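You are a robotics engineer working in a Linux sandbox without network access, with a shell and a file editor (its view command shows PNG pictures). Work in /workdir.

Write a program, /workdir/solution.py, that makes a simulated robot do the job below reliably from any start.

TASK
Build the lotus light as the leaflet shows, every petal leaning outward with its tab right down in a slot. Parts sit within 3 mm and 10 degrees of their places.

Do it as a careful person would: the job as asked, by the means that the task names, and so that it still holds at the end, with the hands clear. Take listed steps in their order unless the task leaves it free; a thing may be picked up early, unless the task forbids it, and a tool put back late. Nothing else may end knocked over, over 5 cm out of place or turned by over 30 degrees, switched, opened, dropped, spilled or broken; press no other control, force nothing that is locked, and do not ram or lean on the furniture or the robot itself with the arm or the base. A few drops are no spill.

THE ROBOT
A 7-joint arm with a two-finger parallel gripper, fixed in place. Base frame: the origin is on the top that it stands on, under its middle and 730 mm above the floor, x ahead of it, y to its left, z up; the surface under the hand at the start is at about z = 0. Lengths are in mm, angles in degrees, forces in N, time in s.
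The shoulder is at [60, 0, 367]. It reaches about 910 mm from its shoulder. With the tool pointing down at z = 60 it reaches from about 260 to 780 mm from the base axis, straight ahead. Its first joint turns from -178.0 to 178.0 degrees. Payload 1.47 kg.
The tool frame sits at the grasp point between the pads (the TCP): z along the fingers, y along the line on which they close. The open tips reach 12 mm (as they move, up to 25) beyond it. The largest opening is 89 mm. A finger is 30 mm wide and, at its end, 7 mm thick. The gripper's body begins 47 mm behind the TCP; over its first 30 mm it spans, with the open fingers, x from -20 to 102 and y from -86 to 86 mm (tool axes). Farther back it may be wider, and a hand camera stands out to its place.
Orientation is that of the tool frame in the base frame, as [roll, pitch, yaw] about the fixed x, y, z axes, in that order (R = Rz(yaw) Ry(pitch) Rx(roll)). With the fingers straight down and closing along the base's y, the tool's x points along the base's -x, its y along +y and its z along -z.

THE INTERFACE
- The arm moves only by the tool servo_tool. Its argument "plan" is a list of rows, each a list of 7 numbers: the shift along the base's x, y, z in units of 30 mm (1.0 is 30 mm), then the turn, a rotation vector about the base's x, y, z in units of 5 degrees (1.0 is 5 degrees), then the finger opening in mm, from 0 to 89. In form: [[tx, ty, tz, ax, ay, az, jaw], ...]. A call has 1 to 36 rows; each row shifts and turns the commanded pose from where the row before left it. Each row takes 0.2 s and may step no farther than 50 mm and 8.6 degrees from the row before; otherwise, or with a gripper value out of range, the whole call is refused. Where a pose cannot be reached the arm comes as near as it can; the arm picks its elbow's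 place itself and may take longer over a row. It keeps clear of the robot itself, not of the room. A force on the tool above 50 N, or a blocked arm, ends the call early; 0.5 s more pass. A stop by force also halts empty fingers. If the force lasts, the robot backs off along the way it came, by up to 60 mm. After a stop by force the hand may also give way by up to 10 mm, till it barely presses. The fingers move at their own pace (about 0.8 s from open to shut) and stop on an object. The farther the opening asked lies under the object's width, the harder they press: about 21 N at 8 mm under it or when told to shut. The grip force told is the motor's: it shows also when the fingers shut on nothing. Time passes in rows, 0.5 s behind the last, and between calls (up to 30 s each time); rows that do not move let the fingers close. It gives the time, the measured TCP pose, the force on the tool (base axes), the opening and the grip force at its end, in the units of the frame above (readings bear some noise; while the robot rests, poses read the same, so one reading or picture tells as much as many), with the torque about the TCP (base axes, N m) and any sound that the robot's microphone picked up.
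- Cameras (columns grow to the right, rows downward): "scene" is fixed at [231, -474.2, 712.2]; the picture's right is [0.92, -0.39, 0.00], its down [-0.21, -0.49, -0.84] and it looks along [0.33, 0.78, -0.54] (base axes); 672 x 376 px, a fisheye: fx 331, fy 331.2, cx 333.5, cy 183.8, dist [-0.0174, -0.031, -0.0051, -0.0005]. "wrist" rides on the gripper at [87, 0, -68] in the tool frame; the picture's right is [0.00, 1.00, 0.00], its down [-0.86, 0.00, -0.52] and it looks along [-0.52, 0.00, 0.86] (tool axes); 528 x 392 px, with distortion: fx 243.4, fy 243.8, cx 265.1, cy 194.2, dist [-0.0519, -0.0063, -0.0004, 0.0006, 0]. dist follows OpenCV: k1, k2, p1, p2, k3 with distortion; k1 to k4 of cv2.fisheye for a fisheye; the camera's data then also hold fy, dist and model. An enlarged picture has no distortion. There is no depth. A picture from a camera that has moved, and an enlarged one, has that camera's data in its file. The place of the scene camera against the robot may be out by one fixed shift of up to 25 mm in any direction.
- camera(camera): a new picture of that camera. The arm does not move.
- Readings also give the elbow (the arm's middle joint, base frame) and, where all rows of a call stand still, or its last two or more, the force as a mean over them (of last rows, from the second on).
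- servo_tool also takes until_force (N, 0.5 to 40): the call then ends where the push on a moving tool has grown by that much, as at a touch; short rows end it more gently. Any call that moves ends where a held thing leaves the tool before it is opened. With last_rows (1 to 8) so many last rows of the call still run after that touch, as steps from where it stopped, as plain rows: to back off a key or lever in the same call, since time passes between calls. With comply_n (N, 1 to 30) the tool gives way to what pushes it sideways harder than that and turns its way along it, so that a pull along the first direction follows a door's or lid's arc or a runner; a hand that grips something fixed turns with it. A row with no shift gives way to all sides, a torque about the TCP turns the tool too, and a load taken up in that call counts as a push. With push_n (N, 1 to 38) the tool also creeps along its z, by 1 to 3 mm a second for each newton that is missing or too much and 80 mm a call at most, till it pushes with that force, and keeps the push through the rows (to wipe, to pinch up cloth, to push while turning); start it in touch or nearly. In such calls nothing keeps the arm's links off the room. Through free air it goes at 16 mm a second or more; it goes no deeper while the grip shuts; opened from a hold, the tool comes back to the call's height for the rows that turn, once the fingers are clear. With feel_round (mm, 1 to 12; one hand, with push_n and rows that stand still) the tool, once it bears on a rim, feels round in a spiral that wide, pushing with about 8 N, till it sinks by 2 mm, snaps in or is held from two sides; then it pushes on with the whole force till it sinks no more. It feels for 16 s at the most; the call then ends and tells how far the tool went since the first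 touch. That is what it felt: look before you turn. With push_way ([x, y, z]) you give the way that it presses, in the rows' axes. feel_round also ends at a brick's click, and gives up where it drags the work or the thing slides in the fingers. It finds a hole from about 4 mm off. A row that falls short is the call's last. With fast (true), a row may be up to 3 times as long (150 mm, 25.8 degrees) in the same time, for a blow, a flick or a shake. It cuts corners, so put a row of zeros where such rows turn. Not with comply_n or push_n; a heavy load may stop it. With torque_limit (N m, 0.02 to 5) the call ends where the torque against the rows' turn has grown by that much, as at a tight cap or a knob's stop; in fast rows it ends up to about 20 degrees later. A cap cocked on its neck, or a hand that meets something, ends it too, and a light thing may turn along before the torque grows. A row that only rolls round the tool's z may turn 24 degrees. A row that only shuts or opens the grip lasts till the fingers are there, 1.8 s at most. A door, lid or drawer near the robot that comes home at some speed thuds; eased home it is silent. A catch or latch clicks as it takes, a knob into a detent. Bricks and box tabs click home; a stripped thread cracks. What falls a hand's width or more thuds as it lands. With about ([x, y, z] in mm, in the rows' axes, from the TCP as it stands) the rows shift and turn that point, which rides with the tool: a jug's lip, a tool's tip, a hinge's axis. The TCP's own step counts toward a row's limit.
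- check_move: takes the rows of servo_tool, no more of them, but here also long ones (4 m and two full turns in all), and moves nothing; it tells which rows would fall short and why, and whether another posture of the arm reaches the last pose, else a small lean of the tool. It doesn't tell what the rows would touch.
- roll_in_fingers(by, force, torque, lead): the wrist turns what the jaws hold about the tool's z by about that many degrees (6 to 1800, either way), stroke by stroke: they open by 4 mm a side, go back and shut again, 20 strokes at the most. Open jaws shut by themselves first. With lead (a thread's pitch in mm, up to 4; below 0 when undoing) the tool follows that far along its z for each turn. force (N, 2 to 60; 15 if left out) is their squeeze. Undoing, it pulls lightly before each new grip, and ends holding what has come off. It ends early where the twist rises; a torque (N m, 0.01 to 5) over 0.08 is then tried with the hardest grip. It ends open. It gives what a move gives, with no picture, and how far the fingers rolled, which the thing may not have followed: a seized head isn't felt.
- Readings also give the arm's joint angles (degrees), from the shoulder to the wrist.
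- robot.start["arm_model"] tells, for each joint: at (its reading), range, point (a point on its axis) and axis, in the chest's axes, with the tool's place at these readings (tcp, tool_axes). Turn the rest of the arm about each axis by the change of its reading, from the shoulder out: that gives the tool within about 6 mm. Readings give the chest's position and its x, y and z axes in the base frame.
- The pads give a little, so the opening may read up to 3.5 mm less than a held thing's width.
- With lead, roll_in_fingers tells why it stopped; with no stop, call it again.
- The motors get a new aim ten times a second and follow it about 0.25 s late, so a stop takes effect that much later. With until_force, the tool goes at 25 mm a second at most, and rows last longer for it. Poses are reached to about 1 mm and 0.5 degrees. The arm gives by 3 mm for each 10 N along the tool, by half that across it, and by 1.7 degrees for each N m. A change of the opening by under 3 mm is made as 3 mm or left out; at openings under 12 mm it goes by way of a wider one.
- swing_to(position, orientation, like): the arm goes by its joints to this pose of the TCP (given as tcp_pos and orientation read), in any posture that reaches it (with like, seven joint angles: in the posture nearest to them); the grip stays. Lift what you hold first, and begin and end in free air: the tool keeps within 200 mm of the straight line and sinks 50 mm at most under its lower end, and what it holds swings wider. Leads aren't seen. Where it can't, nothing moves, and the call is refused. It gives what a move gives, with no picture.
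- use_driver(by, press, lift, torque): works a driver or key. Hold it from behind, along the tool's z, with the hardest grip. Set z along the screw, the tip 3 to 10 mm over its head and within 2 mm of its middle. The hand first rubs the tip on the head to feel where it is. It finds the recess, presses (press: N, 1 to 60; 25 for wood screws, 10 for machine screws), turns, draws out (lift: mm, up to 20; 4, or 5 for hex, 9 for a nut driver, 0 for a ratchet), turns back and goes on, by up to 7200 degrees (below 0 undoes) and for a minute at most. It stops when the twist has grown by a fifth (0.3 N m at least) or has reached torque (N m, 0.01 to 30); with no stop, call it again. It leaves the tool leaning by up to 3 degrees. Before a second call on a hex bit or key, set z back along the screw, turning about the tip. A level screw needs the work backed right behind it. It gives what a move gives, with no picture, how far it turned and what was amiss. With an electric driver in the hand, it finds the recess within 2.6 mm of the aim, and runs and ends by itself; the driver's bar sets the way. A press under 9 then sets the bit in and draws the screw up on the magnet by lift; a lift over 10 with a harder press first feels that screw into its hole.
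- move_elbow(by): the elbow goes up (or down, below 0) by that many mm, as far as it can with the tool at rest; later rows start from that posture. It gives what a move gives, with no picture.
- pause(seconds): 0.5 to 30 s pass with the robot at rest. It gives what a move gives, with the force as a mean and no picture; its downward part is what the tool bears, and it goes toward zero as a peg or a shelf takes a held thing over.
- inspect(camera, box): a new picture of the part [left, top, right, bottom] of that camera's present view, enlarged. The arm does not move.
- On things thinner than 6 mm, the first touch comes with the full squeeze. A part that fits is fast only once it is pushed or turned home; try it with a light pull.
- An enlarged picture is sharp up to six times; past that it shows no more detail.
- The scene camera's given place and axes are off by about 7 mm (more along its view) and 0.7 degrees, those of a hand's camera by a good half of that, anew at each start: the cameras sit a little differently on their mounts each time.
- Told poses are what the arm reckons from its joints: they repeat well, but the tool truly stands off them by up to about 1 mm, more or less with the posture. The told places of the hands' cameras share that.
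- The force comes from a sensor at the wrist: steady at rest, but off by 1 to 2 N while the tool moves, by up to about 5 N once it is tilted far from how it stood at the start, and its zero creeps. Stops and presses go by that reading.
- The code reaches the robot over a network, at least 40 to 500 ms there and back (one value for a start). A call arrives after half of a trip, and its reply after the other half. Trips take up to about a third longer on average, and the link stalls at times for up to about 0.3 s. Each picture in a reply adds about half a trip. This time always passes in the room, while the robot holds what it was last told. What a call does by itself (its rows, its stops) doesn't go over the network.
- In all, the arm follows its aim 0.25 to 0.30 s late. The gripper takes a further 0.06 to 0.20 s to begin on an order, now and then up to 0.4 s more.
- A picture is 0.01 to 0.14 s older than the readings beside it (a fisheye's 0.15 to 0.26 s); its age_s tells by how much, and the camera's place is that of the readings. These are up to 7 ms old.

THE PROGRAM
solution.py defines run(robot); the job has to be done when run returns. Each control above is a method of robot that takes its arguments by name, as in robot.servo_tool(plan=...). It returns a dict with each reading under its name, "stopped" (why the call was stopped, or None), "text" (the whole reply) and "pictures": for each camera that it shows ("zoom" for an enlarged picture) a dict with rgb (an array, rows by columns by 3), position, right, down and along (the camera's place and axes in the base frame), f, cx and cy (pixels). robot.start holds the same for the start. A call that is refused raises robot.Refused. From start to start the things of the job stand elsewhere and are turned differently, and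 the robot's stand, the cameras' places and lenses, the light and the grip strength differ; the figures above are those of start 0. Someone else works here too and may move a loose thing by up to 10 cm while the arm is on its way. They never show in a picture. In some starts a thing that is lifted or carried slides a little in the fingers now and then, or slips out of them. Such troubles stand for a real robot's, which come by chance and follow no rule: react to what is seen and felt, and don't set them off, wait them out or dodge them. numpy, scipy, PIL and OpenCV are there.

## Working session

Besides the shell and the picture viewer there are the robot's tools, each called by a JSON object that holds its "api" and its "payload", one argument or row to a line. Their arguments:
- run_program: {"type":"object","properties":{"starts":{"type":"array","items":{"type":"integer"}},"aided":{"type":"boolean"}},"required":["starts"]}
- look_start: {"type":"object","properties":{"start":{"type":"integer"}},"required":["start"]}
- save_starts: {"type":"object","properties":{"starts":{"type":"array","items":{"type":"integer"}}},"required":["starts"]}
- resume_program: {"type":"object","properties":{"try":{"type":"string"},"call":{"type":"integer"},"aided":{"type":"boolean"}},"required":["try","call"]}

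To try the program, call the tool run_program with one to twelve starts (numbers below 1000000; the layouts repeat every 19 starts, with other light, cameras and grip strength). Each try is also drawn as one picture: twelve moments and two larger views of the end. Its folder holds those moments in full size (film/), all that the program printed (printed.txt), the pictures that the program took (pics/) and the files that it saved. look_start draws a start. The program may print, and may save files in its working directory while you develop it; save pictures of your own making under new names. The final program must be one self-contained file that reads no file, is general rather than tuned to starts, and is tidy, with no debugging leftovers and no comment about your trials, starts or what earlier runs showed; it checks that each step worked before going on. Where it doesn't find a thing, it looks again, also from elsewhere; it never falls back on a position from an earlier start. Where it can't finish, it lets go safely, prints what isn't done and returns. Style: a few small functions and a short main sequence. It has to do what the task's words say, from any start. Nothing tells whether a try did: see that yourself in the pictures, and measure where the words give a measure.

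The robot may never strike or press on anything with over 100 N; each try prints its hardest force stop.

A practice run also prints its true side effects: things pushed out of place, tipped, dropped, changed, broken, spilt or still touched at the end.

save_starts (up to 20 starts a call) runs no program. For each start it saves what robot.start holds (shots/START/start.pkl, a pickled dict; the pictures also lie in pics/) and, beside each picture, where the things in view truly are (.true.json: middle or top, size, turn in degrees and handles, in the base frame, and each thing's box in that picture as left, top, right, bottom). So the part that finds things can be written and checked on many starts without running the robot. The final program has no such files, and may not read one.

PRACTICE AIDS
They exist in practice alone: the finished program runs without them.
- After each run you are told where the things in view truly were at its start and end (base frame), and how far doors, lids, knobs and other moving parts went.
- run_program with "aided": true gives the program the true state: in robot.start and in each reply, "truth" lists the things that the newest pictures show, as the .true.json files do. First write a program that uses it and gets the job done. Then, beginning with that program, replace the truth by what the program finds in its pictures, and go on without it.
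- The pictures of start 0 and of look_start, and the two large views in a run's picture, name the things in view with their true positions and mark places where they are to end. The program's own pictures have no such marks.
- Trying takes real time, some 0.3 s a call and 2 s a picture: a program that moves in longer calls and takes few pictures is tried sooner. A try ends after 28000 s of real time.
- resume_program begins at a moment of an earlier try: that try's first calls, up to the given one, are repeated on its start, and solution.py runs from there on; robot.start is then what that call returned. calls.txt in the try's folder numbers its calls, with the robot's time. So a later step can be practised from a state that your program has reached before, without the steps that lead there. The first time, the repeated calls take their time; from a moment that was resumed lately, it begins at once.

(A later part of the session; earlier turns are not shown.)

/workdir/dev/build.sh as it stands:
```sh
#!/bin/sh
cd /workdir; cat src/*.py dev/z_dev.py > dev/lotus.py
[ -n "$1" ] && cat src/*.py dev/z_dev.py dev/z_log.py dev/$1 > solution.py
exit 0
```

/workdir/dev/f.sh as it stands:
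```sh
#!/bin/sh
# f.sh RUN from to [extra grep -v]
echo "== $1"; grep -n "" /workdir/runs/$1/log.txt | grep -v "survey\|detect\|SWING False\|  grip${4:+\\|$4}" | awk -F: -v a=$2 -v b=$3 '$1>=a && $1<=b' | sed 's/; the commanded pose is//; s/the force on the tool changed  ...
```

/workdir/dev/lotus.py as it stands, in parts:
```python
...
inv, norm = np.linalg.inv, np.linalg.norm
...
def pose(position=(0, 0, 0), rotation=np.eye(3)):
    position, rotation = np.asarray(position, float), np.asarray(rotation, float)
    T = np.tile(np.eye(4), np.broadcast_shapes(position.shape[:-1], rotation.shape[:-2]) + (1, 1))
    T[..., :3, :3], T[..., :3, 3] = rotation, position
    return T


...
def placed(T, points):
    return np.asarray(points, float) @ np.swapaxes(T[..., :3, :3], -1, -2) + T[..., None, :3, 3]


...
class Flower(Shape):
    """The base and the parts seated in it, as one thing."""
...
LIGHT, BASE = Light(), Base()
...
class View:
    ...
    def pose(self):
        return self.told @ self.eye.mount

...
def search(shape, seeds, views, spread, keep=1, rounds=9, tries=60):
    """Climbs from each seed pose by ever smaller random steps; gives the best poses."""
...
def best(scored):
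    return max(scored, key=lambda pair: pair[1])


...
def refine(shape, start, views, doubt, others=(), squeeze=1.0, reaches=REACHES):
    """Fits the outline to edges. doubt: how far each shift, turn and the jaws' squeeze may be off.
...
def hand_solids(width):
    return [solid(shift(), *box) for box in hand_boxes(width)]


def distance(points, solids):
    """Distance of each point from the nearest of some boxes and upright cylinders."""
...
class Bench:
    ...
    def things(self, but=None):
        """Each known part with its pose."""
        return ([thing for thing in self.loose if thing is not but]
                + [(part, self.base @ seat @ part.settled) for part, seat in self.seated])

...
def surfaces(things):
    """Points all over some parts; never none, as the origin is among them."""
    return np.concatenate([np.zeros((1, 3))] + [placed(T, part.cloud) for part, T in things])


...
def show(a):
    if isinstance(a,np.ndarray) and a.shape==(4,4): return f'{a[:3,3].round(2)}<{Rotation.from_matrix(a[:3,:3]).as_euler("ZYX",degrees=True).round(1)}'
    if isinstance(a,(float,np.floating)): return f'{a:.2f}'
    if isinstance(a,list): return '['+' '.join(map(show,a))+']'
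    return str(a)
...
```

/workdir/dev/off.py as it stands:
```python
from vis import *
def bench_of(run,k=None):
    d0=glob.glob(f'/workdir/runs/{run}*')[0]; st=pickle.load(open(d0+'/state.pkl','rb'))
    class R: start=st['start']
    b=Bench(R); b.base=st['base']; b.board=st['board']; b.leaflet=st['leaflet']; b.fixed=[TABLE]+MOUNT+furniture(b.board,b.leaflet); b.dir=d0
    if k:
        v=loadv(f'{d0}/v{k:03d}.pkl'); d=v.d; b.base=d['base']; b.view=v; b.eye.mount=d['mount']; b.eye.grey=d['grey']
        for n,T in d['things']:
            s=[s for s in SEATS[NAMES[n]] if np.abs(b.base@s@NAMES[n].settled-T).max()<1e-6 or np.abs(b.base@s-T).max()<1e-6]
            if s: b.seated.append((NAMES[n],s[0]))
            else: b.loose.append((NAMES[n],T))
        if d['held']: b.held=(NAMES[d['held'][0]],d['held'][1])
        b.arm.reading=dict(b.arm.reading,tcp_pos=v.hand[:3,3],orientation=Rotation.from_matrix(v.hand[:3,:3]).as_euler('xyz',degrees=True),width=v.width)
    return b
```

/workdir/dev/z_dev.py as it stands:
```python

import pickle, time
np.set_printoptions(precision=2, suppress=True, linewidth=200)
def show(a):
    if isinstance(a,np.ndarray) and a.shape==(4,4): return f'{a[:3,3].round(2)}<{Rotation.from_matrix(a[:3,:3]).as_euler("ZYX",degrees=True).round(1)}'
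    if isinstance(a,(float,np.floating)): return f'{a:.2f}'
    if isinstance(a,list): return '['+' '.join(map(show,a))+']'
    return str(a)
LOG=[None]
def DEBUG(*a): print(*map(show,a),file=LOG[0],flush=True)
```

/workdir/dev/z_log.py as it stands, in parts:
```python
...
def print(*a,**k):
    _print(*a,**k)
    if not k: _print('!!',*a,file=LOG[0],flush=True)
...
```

```bash
cd /workdir/dev; sh build.sh; sh f.sh 038_start27 262 272; cat > t51.py <<'E'
from off import *
def P(p,e): return pose(p,Rotation.from_euler('ZYX',e,degrees=True).as_matrix())
k=int([l for l in open('/workdir/runs/038_start27/log.txt').readlines()[:264] if l.startswith('photo')][-1].split()[1])
b=bench_of('038_start27',k); ih=P([-9.11,0.01,19.06],[-153.2,-46.6,160.1]); goal=b.board@P([-27.16,173.53,19.09],[142.4,52,0]); H=goal@inv(ih)
print(show(H),show(b.base),len(b.seated))
S=surfaces([t for t in b.things() if norm((t[1]-b.base)[:3,3])<80]); L=placed(inv(H),S)
for w in (13,38):
    print([round(distance(L,[s]).min(),1) for s in hand_solids(w)])
i=distance(L,hand_solids(38)).argmin(); print(L[i],S[i])
E
python t51.py; grep -n "" ../runs/038_start27/calls.txt | awk '$2>320 && $2<350' | cut -c1-80 | tr '\n' ';'; ls ../runs/038_start27/film
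```

```text
== 038_start27
262:photo 68 309.60 [162.3 484.7 78.8]<[-69.8 -6.7 179.7]
263: seen [-0.05 -0.01 -1.03]<[1.3 0.6 0.4] 0.74
264: closed 13.60 8.00 [0.00 -0.40 3.00]
266:place pink petal [-9.11 0.01 19.06]<[-153.2 -46.6 160.1] False False
267: reach 1 True [ 62. 10. -8. 127. -2. 57. 82.]
269:lay [-27.16 173.53 19.09]<[142.4 52. -0. ] 13.98
270:photo 69 339.50 [377.2 381.9 328.4]<[ 35.1 15. 180. ]
271:photo 70 341.30 [295.9 424.8 328.6]<[ 90.2 14.8 -180. ]
272:photo 71 343.10 [214. 381.7 328. ]<[145. 15. 180.]
[306.88 324.85  37.7 ]<[-25.9  -0.8 166. ] [288.76 149.65  26.02]<[-0.3  0.  -0. ] 5
[np.float64(65.6), np.float64(64.7), np.float64(56.3), np.float64(83.4), np.float64(83.4), np.float64(83.4), np.float64(37.5), np.float64(54.4), np.float64(70.8), np.float64(48.6)]
[np.float64(57.8), np.float64(54.8), np.float64(43.8), np.float64(95.9), np.float64(95.9), np.float64(95.9), np.float64(30.9), np.float64(54.4), np.float64(70.8), np.float64(48.6)]
[ -5.36  94.9  -13.17] [262.76 247.44  73.33]
239:239 321.0 s pause;240:240 321.8 s servo_tool;241:241 323.9 s servo_tool;242:242 326.2 s swing_to;243:243 326.3 s check_move;244:244 333.0 s servo_tool;245:245 334.4 s servo_tool;246:246 335.9 s servo_tool;247:247 337.3 s servo_tool;248:248 339.5 s swing_to;249:249 339.6 s inspect;250:250 341.3 s swing_to;251:251 341.4 s inspect;252:252 343.1 s swing_to;253:253 343.2 s inspect;00_0s.png
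01_22s.png
02_68s.png
03_92s.png
04_126s.png
05_158s.png
06_221s.png
07_273s.png
08_337s.png
09_421s.png
10_578s.png
11_659s.png
```

```bash
cd /workdir/dev; cat > t52.py <<'E'
from off import *
import lotus,re; lotus.DEBUG=lambda *a:None
for run in ('038_start25','038_start24','038_start19','038_start27','037_start13'):
    k=0; todo=[]
    for l in open(glob.glob(f'/workdir/runs/{run}*')[0]+'/log.txt'):
        if l.startswith('photo'): k=int(l.split()[1])
        if l.startswith('  base') and float(l.split()[-1])<0.55 and k not in todo: todo.append(k)
    for k in todo[:14]:
        b=bench_of(run,k); v=b.view; held=[(b.held[0],v.hand@b.held[1])] if b.held else []; out=[]
        t=time.process_time(); flower=Flower(b.seated)
        seeds=search(flower,[b.base]*6,[v],(5,5,0,0,0,4),keep=2)
        for shape,others in ((BASE,b.things()),(flower,b.loose)):
            T,q=best(refine(shape,T,[v],(3,3,0.4,0.1,0.1,2),others+held) for T in seeds); out+=[inv(b.base)@T,q]
        print(run[-7:],k,*map(show,out),round(time.process_time()-t,1))
E
python t52.py
```

```text
start25 76 [-5.03 -2.23  0.12]<[-5.7  0.  -0. ] 0.89 [-4.98 -2.36  0.16]<[-5.6  0.   0. ] 0.84 0.3
start25 77 [-4.74 -2.01  0.14]<[-5.7  0.   0. ] 0.91 [-4.67 -2.16  0.21]<[-5.7  0.   0. ] 0.84 0.4
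start25 78 [-4.96 -1.94  0.12]<[-5.6  0.  -0. ] 0.91 [-4.94 -2.06  0.16]<[-5.6  0.   0. ] 0.83 0.4
start25 79 [-4.81 -1.98  0.07]<[-5.7  0.  -0. ] 0.94 [-4.81 -2.1   0.1 ]<[-5.7  0.   0. ] 0.85 0.4
start25 80 [-5.63 -2.31  0.05]<[-5.3  0.  -0. ] 0.92 [-5.55 -2.53  0.19]<[-5.3  0.  -0. ] 0.85 0.4
start25 81 [-4.87 -1.91  0.01]<[-5.9  0.  -0. ] 0.91 [-4.81 -2.07  0.09]<[-5.9  0.   0. ] 0.84 0.4
start25 82 [-4.82 -1.85 -0.01]<[-5.8  0.  -0. ] 0.90 [-4.8  -2.02  0.07]<[-5.9  0.   0. ] 0.84 0.4
start25 83 [-4.98 -1.71  0.14]<[-5.8  0.  -0. ] 0.93 [-4.94 -1.93  0.26]<[-5.9  0.   0. ] 0.86 0.4
start25 84 [-5.16 -0.98 -0.17]<[-6.8 -0.  -0. ] 0.73 [-4.9  -1.84  0.28]<[-5.8 -0.  -0. ] 0.81 0.4
start25 85 [-5.12 -1.98  0.23]<[-1.2 -0.   0. ] 0.48 [-4.48 -2.68  0.72]<[-4.7  0.  -0. ] 0.79 0.4
start25 86 [-5.23 -2.34  0.44]<[-5.8  0.  -0. ] 0.74 [-5.19 -2.48  0.51]<[-5.8  0.   0. ] 0.74 0.4
start25 102 [-4.37 -8.15  0.06]<[-1.7  0.  -0. ] 0.86 [-4.11 -8.16  0.47]<[-1.6  0.  -0. ] 0.85 0.3
start25 105 [-3.71 -8.26  0.04]<[-1.9 -0.   0. ] 0.82 [-3.77 -8.33  0.07]<[-1.7  0.   0. ] 0.79 0.2
start25 190 [-0.69  0.23  0.  ]<[0.6 0.  0. ] 0 [-0.07 -0.17  0.54]<[ 0.3 -0.   0. ] 0.55 0.8
start24 84 [-4.9   2.38 -0.07]<[-5.8  0.   0. ] 0.89 [-4.95  2.34 -0.07]<[-5.8 -0.   0. ] 0.86 0.4
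start24 85 [-5.1   1.8  -0.11]<[-5.8 -0.  -0. ] 0.89 [-5.1   1.61  0.05]<[-5.7 -0.   0. ] 0.87 0.4
start24 86 [-4.9   1.64  0.07]<[-5.7  0.   0. ] 0.89 [-4.87  1.41  0.27]<[-5.6  0.   0. ] 0.87 0.4
start24 87 [-5.13  1.48 -0.01]<[-5.8  0.  -0. ] 0.91 [-5.09  1.32  0.12]<[-5.6  0.   0. ] 0.87 0.4
start24 88 [-4.93  1.57 -0.05]<[-5.8  0.  -0. ] 0.90 [-4.89  1.38  0.1 ]<[-5.6  0.   0. ] 0.86 0.4
start24 89 [-4.87  1.73  0.09]<[-5.7  0.   0. ] 0.89 [-4.86  1.51  0.28]<[-5.6 -0.   0. ] 0.87 0.4
start24 90 [-5.17  1.67  0.1 ]<[-5.8  0.   0. ] 0.91 [-5.15  1.43  0.31]<[-5.6 -0.   0. ] 0.87 0.4
start24 91 [-5.33  1.75  0.02]<[-5.7  0.  -0. ] 0.92 [-5.3   1.61  0.12]<[-5.6  0.   0. ] 0.88 0.4
start24 92 [-5.17  1.88  0.08]<[-5.8  0.   0. ] 0.90 [-5.15  1.68  0.23]<[-5.6  0.   0. ] 0.86 0.4
start24 95 [-5.09  2.04  0.08]<[-5.7 -0.   0. ] 0.81 [-5.12  1.95  0.16]<[-5.7 -0.   0.1] 0.81 0.3
start24 174 [-0.7  -0.71 -0.01]<[-1.2 -0.  -0. ] 0.39 [-0.29 -0.35  0.21]<[-0.9  0.  -0. ] 0.70 0.8
start24 175 [-2.32 -0.24 -0.  ]<[0.1 0.  0. ] 0 [-0.23 -0.29  0.1 ]<[-0.  0. -0.] 0.73 0.9
start24 196 [-3.56  2.75  0.  ]<[1. 0. 0.] 0 [-0.84  0.57  0.08]<[-1.5 -0.   0. ] 0.64 1.0
start24 201 [-3.91  1.42  0.  ]<[0.2 0.  0. ] 0 [-0.56  0.34  0.19]<[ 0.6 -0.   0. ] 0.56 1.0
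start19 205 [ 0.3  -0.24  0.04]<[ 0.2  0.  -0. ] 0.46 [ 0.27 -0.28  1.04]<[ 0.1  0.  -0. ] 0.79 0.6
start27 76 [  1.13 -10.77   0.09]<[ 2.8 -0.  -0. ] 0.83 [  1.27 -10.74   0.09]<[ 2.9  0.  -0. ] 0.90 0.4
start27 138 [-1.37  0.37 -0.  ]<[0.1 0.  0. ] 0 [0.22 0.63 0.31]<[ 0.3  0.1 -0. ] 0.60 0.9
start13 256 [ 2.02  6.25 -0.48]<[-0.4 -0.  -0. ] 0.53 [ 1.91  6.59 -0.99]<[-0.4 -0.  -0.1] 0.68 0.7
start13 259 [3.5  6.96 0.  ]<[-0.4 -0.   0. ] 0.53 [ 3.38  7.06 -0.66]<[-0.3 -0.   0. ] 0.79 0.5
```

```bash
cd /workdir; wc -l src/*.py; cat src/a_geom.py src/b_model.py
```

```text
   72 src/a_geom.py
  209 src/b_model.py
  176 src/c_vision.py
  286 src/d_arm.py
  332 src/e_job.py
  133 src/f_plan.py
  288 src/g_steps.py
 1496 total
"""Builds the lotus light: the tea light, then five pink and five white petals.

Poses are 4x4 matrices in the base frame (mm, degrees). Everything is found with the wrist
camera by matching models of the kit's parts to its pictures.
"""
from collections import namedtuple
from contextlib import suppress
from functools import cached_property
from itertools import filterfalse, islice, product

import cv2
import numpy as np
from scipy.optimize import least_squares
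from scipy.spatial import KDTree
from scipy.spatial.transform import Rotation

RANDOM = np.random.default_rng(0)
inv, norm = np.linalg.inv, np.linalg.norm


# ---------------------------------------------------------------- geometry

def pose(position=(0, 0, 0), rotation=np.eye(3)):
    position, rotation = np.asarray(position, float), np.asarray(rotation, float)
    T = np.tile(np.eye(4), np.broadcast_shapes(position.shape[:-1], rotation.shape[:-2]) + (1, 1))
    T[..., :3, :3], T[..., :3, 3] = rotation, position
    return T


def shift(x=0, y=0, z=0):
    return pose((x, y, z))


def turn(axis, angle):
    return twist(np.multiply.outer(angle, np.eye(6)[3 + 'xyz'.index(axis)]))


def twist(steps):
    """Poses from rows of three shifts and a rotation vector."""
    steps = np.asarray(steps, float)
    rotation = Rotation.from_rotvec(steps[..., 3:6].reshape(-1, 3), degrees=True).as_matrix()
    return pose(steps[..., :3], rotation.reshape(steps.shape[:-1] + (3, 3)))


def rotation_vector(R):
    return Rotation.from_matrix(R[..., :3, :3]).as_rotvec(degrees=True)


def placed(T, points):
    return np.asarray(points, float) @ np.swapaxes(T[..., :3, :3], -1, -2) + T[..., None, :3, 3]


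def grid(*axes):
    return np.stack(np.meshgrid(*axes, indexing='ij'), -1).reshape(-1, len(axes)).astype(float)


def ring(radius, z, count=24):
    angle = np.arange(count) * 2 * np.pi / count
    return np.c_[radius * np.cos(angle), radius * np.sin(angle), np.full(count, float(z))]


def dot(a, b):
    return (a * b).sum(-1, keepdims=True)


def unit(v):
    return v / (norm(v, axis=-1, keepdims=True) + 1e-9)


def ramp(x, low, high):
    return np.clip((x - low) / (high - low), 0, 1)


# ---------------------------------------------------------------- models of the parts

# A place to grip a part: the jaws close along the frame's y, from the opening to the width.
Hold = namedtuple('Hold', 'frame width opening cost')


class Shape:
    """A part: coloured probe points for a coarse search, and its outline for a fine fit.

    A probe is (colour, points, weight); a negative weight means that the colour is not there.
    A body is (colour, rings), a closed surface through a stack of rings of points.
    A flat thing has fixed edges (points, outward directions, colours) for its outline.
    """

    def __init__(self, probes, bodies=(), centre=(0, 0, 0), edges=None):
        self.probes, self.centre, self.edges = probes, np.array(centre, float), edges
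        self.colours = [colour for colour, _ in bodies]
        self.bodies = [np.concatenate([0 * r[:1] + r[0].mean(0), r, 0 * r[:1] + r[-1].mean(0)])
                       for _, r in bodies]

    @cached_property
    def triangles(self):
        corners, owner = [], []
        for index, a in enumerate(self.bodies):
            b = np.roll(a, -1, 1)
            for trio in ((a[:-1], b[:-1], b[1:]), (a[:-1], b[1:], a[1:])):
                corners.append(np.stack(trio, 2).reshape(-1, 3, 3))
                owner.append(np.full(len(corners[-1]), index))
        return np.concatenate(corners), np.concatenate(owner)

    @cached_property
    def cloud(self):
        corners = self.triangles[0]
        return np.unique(np.r_[corners[:, 0], corners.mean(1)].round(1), axis=0)

    @cached_property
    def radius(self):
        return norm(self.cloud - self.centre, axis=1).max()

    def first_hit(self, eye, targets):
        """For rays from the eye: how far (1 at the target) they first meet a body, and which."""
        corners, owner = self.triangles
        u, v, s = corners[:, 1] - corners[:, 0], corners[:, 2] - corners[:, 0], eye - corners[:, 0]
        rays, q = targets - eye, np.cross(s, u)
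        det = rays @ np.cross(v, u).T + 1e-12
        a, b, t = rays @ np.cross(v, s).T / det, rays @ q.T / det, (v * q).sum(1) / det
        t = np.where((a >= 0) & (b >= 0) & (a + b <= 1) & (t > 0), t, np.inf)
        return t.min(1), owner[t.argmin(1)]

    def outline(self, eye):
        """Visible silhouette: points, their outward directions, and the colour inside."""
        if self.edges:
            return self.edges
        found = []
        for index, a in enumerate(self.bodies):
            b = np.roll(a, -1, 1)
            normal = unit(np.cross(b[1:] - a[:-1], a[1:] - b[:-1]))
            front = (normal * (eye - (a[:-1] + a[1:] + b[:-1] + b[1:]) / 4)).sum(-1) > 0
            lengthwise = (a[:-1], a[1:], normal + np.roll(normal, 1, 1), front != np.roll(front, 1, 1))
            crosswise = (a[1:-1], b[1:-1], normal[1:] + normal[:-1], front[1:] != front[:-1])
            for start, end, out, edge in (lengthwise, crosswise):
                start, step, out = start[edge], (end - start)[edge], out[edge]
                side = unit(np.cross(step, start - eye))
                side *= np.sign((side * out).sum(1))[:, None]
                count = np.round(norm(step, axis=1) / 1.6).astype(int)
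                i = np.repeat(np.arange(len(count)), count)
                along = (np.arange(len(i)) - (np.cumsum(count) - count)[i] + 0.5) / count[i]
                found.append((start[i] + along[:, None] * step[i], side[i], np.full(len(i), index)))
        points, sides, body = (np.concatenate(column) for column in zip(*found))
        depth, behind = self.first_hit(eye, points + 0.15 * sides)
        colours = np.array(self.colours)
        seen = np.isinf(depth) | ((depth > 1.005) & (colours[behind] != colours[body]))
        return points[seen], sides[seen], colours[body[seen]]


def block(x, y, bottom, top, bevel):
    """Rings of a box with bevelled edges."""
    def section(a, b, z):
        quarter = np.array([[a, b - bevel, z], [a - bevel, b, z]])
        half = np.r_[quarter, quarter[::-1] * [-1, 1, 1]]
        return np.r_[half, half * [-1, -1, 1]]
    a, b = x / 2, y / 2
    return np.array([section(a - bevel, b - bevel, bottom), section(a, b, bottom + bevel),
                     section(a, b, top - bevel), section(a - bevel, b - bevel, top)])


class Petal(Shape):
    """Origin under the collar, x the way it leans, z up. It is held by its edges at `centre`."""
    STATIONS = np.array([0, .06, .12, .2, .28, .36, .44, .52, .6, .68, .76, .84, .92, 1])
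    count, sunk, tab, soft, clearness, spins = 5, 14, 14, True, 0.7, [np.eye(4)]

    def __init__(self, colour, give, crease, rest, leans, settled, root, lean, length, cup, half_widths, rim):
        half, rim = np.array(half_widths), np.array(rim)
        blade = shift(root[0], 0, root[1]) @ turn('y', lean)
        across = np.linspace(-1, 1, 7)
        depth = cup * (half[:, None] / 20) ** 2 * (1 - across ** 2) - rim[:, None]
        sheet = np.stack(np.broadcast_arrays(depth, half[:, None] * across, length * self.STATIONS[:, None]), -1)
        rings = np.concatenate([sheet + [0.65, 0, 0], sheet[:, ::-1] - [0.65, 0, 0]], 1)
        edge = np.concatenate([sheet[2:, 0], sheet[2:, -1]])
        beyond = edge + 3.5 * unit(edge - sheet[6, [0, -1]].mean(0))
        inside = (sheet[2:-1] * [1, 0.85, 1])[:, [0, 1, 3, 5, 6]].reshape(-1, 3)
        probes = [(colour, placed(blade, inside), 1), (colour, placed(blade, beyond), -0.7),
                  ('collar', grid([-2, 2], [-6, 0, 6], [3, 8]), 0.3)]
        bodies = [(colour, placed(blade, rings)), ('collar', block(7.9, 17.9, 0, 11.2, 0.4)),
                  ('collar', block(3.9, 14.0, -self.tab, 1, 0.55))]
        super().__init__(probes, bodies, placed(blade, sheet[half.argmax(), [0, -1]]).mean(0))
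        self.colour, self.name, self.width, self.give = colour, colour + ' petal', 2 * half.max(), give
        self.rests, self.leans, self.settled = ((rest, 35, 10), (152 - lean, 174 - lean)), leans, settled
        self.lookalikes = [turn('y', lean) @ turn('z', 180) @ turn('y', -lean), *turn('y', [-10, 10])]
        self.attitudes = [turn('z', yaw) @ attitude for yaw in range(0, 360, 30)
                          for attitude in (*turn('y', [2, 40, 75, -70 - lean, 140]), *turn('x', [-65, 65]))]
        spine = placed(blade, sheet[-4:, 3])
        tip = pose(spine[1:3].mean(0)) @ turn('y', np.degrees(np.arctan2(*(spine[-1] - spine[0])[::2])))
        self.holds = [Hold(pose(self.centre), self.width, self.width + 6, 1.5), Hold(tip @ turn('z', 90), 4, 30, 1)]
        for askew, width, cost in ((0, 17.9, 0.3), (18, 19.5, 0.9), (-18, 19.5, 0.9), (90, 7.9, 0.6),
                                   (70, 13.5, 1.2), (-70, 13.5, 1.2), (45, 18.3, 2), (-45, 18.3, 2)):
            self.holds.append(Hold(shift(z=3.5) @ turn('z', askew), width, width + 5, cost))
        self.holds.append(Hold(shift(z=-7), 14, 24, 0.3))
        self.inner_side = np.array([blade[:3, :3] @ (-1, 0, 0), (0, 0, 1)])
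        self.crease = np.array([(np.interp(abs(y), (0, 6), crease), y, 11.2) for y in np.linspace(-6, 6, 11)])

    def outline(self, eye):
        """The silhouette and, if that side is seen, the crease between the collar and the blade."""
        crease = self.crease[:len(self.crease) * (self.inner_side @ unit(eye) > 0.3).all()]
        extra = crease, 0 * crease + (1, 0, 0), np.full(len(crease), 'collar')
        return [np.concatenate(column) for column in zip(super().outline(eye), extra)]


class Light(Shape):
    """The tea light; origin under its middle."""
    colour, width, name, rests, leans = 'candle', 38, 'tea light', ((0, 20, 40), (90,)), range(-30, 31, 15)
    count, sunk, tab, soft, clearness, spins = 1, 8, 0, False, 0.45, turn('z', range(0, 360, 30))
    settled, lookalikes = shift(z=0.4), [shift(z=-12) @ turn('y', 180), *turn('x', [-25, 25]), *turn('y', [-25, 25])]
    attitudes = [np.eye(4)] + [turn('z', yaw) @ turn('y', tilt) for yaw in range(0, 360, 30) for tilt in (40, 90, 140)]

    def __init__(self):
        def lathe(*profile):
            return np.array([ring(radius, z) for radius, z in profile])
        probes = [('cream', np.r_[ring(16, 2), ring(16, 18)], 1), ('cream', ring(25, 10), -0.5),
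                  ('flame', np.r_[ring(2, 24, 4), ring(2, 29, 4)], 0.3)]
        bodies = [('cream', lathe((18, 0), (19, 1))), ('any', lathe((19, 3.2), (19, 16.4))),
                  ('cream', lathe((19, 18.6), (18, 19.6))),
                  ('flame', lathe((2.75, 19.8), (4.9, 24.7), (2.95, 31.2), (0.6, 36.7)))]
        super().__init__(probes, bodies, (0, 0, 16))
        self.holds = [Hold(pose(self.centre), self.width, self.width + 6, 0)]


class Base(Shape):
    """The lotus base; origin in the middle of its top, x toward an inner slot."""
    INNER = [turn('z', 72 * k) @ shift(33) for k in range(5)]
    OUTER = [turn('z', 36 + 72 * k) @ shift(53) for k in range(5)]
    SLOT = np.array([2.15, 7.2, 0])

    def __init__(self):
        slots = np.array(self.INNER + self.OUTER)
        probes = [('green', np.r_[ring(25, 0, 6), ring(45, 0, 12), ring(60, 0)], 1), ('green', ring(95, -20), -1),
                  ('dark', placed(slots, grid([0], [-4, 0, 4], [0])).reshape(-1, 3), 0.5)]
        rim = np.r_[grid([-1, 1], np.linspace(-0.8, 0.8, 8), [0]), grid([-0.5, 0, 0.5], [-1, 1], [0])]
        points = placed(slots, rim * self.SLOT).reshape(-1, 3)
        sides = placed(slots, rim * self.SLOT - np.trunc(rim)).reshape(-1, 3) - points
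        points = np.r_[points, ring(64, 0, 90), ring(19.6, 0, 30)]
        edges = points, np.r_[sides, ring(1, 0, 90), -ring(1, 0, 30)], np.full(len(points), 'green')
        super().__init__(probes, [('green', np.array([ring(64, -20), ring(64, -0.2)]))], edges=edges)


class Flower(Shape):
    """The base and the parts seated in it, as one thing."""

    def __init__(self, seated):
        self.members = [(BASE, np.eye(4))] + [(part, seat @ part.settled) for part, seat in seated]
        super().__init__([(colour, placed(T, points), weight)
                          for shape, T in self.members for colour, points, weight in shape.probes])

    def outline(self, eye):
        found = []
        for shape, T in self.members:
            points, sides, colours = shape.outline(placed(inv(T), eye)[0])
            points, sides = placed(T, points), sides @ T[:3, :3].T
            shown = unhidden(points + 0.3 * sides, eye, [other for other in self.members if other[1] is not T])
            found.append((points[shown], sides[shown], colours[shown]))
        return [np.concatenate(column) for column in zip(*found)]


def border(half_x, half_y, z):
    """Points round a rectangle."""
    along = np.linspace(-0.95, 0.95, 16)
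    return np.r_[grid([-1, 1], along, [1]), grid(along, [-1, 1], [1])] * [half_x, half_y, z]


PINK = Petal('pink', 0.4, (3.75, 3.75), 52, range(-25, 31, 5), shift(0.45, 0, 0.2) @ turn('y', 1.8), (1.3, 9.6), 47.5, 62.7, 2.6,
             [10.08, 14.34, 18.13, 22.19, 25.24, 27.32, 28.21, 27.94, 26.35, 23.56, 19.65, 14.74, 8.81, .3],
             [-.32, -.92, -1.43, -1.79, -2.01, -2.22, -2.52, -2.94, -3.40, -3.81, -3.98, -3.64, -2.57, -1.09])
WHITE = Petal('white', 0, (3.35, 2.55), 73, range(-25, 21, 5), shift(0.25, 0, 0.6) @ turn('y', 0.6), (1.6, 10.0), 21.0, 54.5, 4.74,
              [8.91, 12.75, 15.89, 19.02, 20.57, 21.15, 20.71, 19.27, 17.33, 14.84, 11.96, 8.67, 4.93, .3],
              [.38, .37, .52, .72, .83, .70, .30, -.24, -.77, -1.22, -1.48, -1.49, -1.12, -.45])
LIGHT, BASE = Light(), Base()
SEATS = {LIGHT: [shift(z=-8) @ spin for spin in LIGHT.spins], PINK: BASE.OUTER, WHITE: BASE.INNER}
RACKS = [(-10, 260, 65), (-10, -230, 65), (-10, 370, 110), (-10, -330, 110)]  # middle and half length
BOARD = Shape([('board', border(160 - inset, 400 - inset, 6), np.sign(inset)) for inset in (-25, -6, 6, 25)],
              edges=(np.concatenate([border(160, 400, 4)] + [border(half, 11, 22) + (x, y, 0) for x, y, half in RACKS]),
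                     np.tile(np.trunc(border(1, 1, 0)), (5, 1)), np.repeat(['board'] + 4 * ['any'], 64)))
SLOPE = turn('y', -54)
LEAFLET = Shape([('white', placed(SLOPE, np.r_[grid([8], range(-200, 201, 20), [0]),
                                               grid(range(10, 150, 14), [-203, 203], [0])]), 1),
                 ('white', np.r_[grid([-10], range(-200, 201, 20), [0]),
                                 grid(range(0, 40, 4), [-222, 222], [0])], -1)],
                [('white', placed(SLOPE @ shift(163), block(326, 420, -1, 0, 0.2)))])
```

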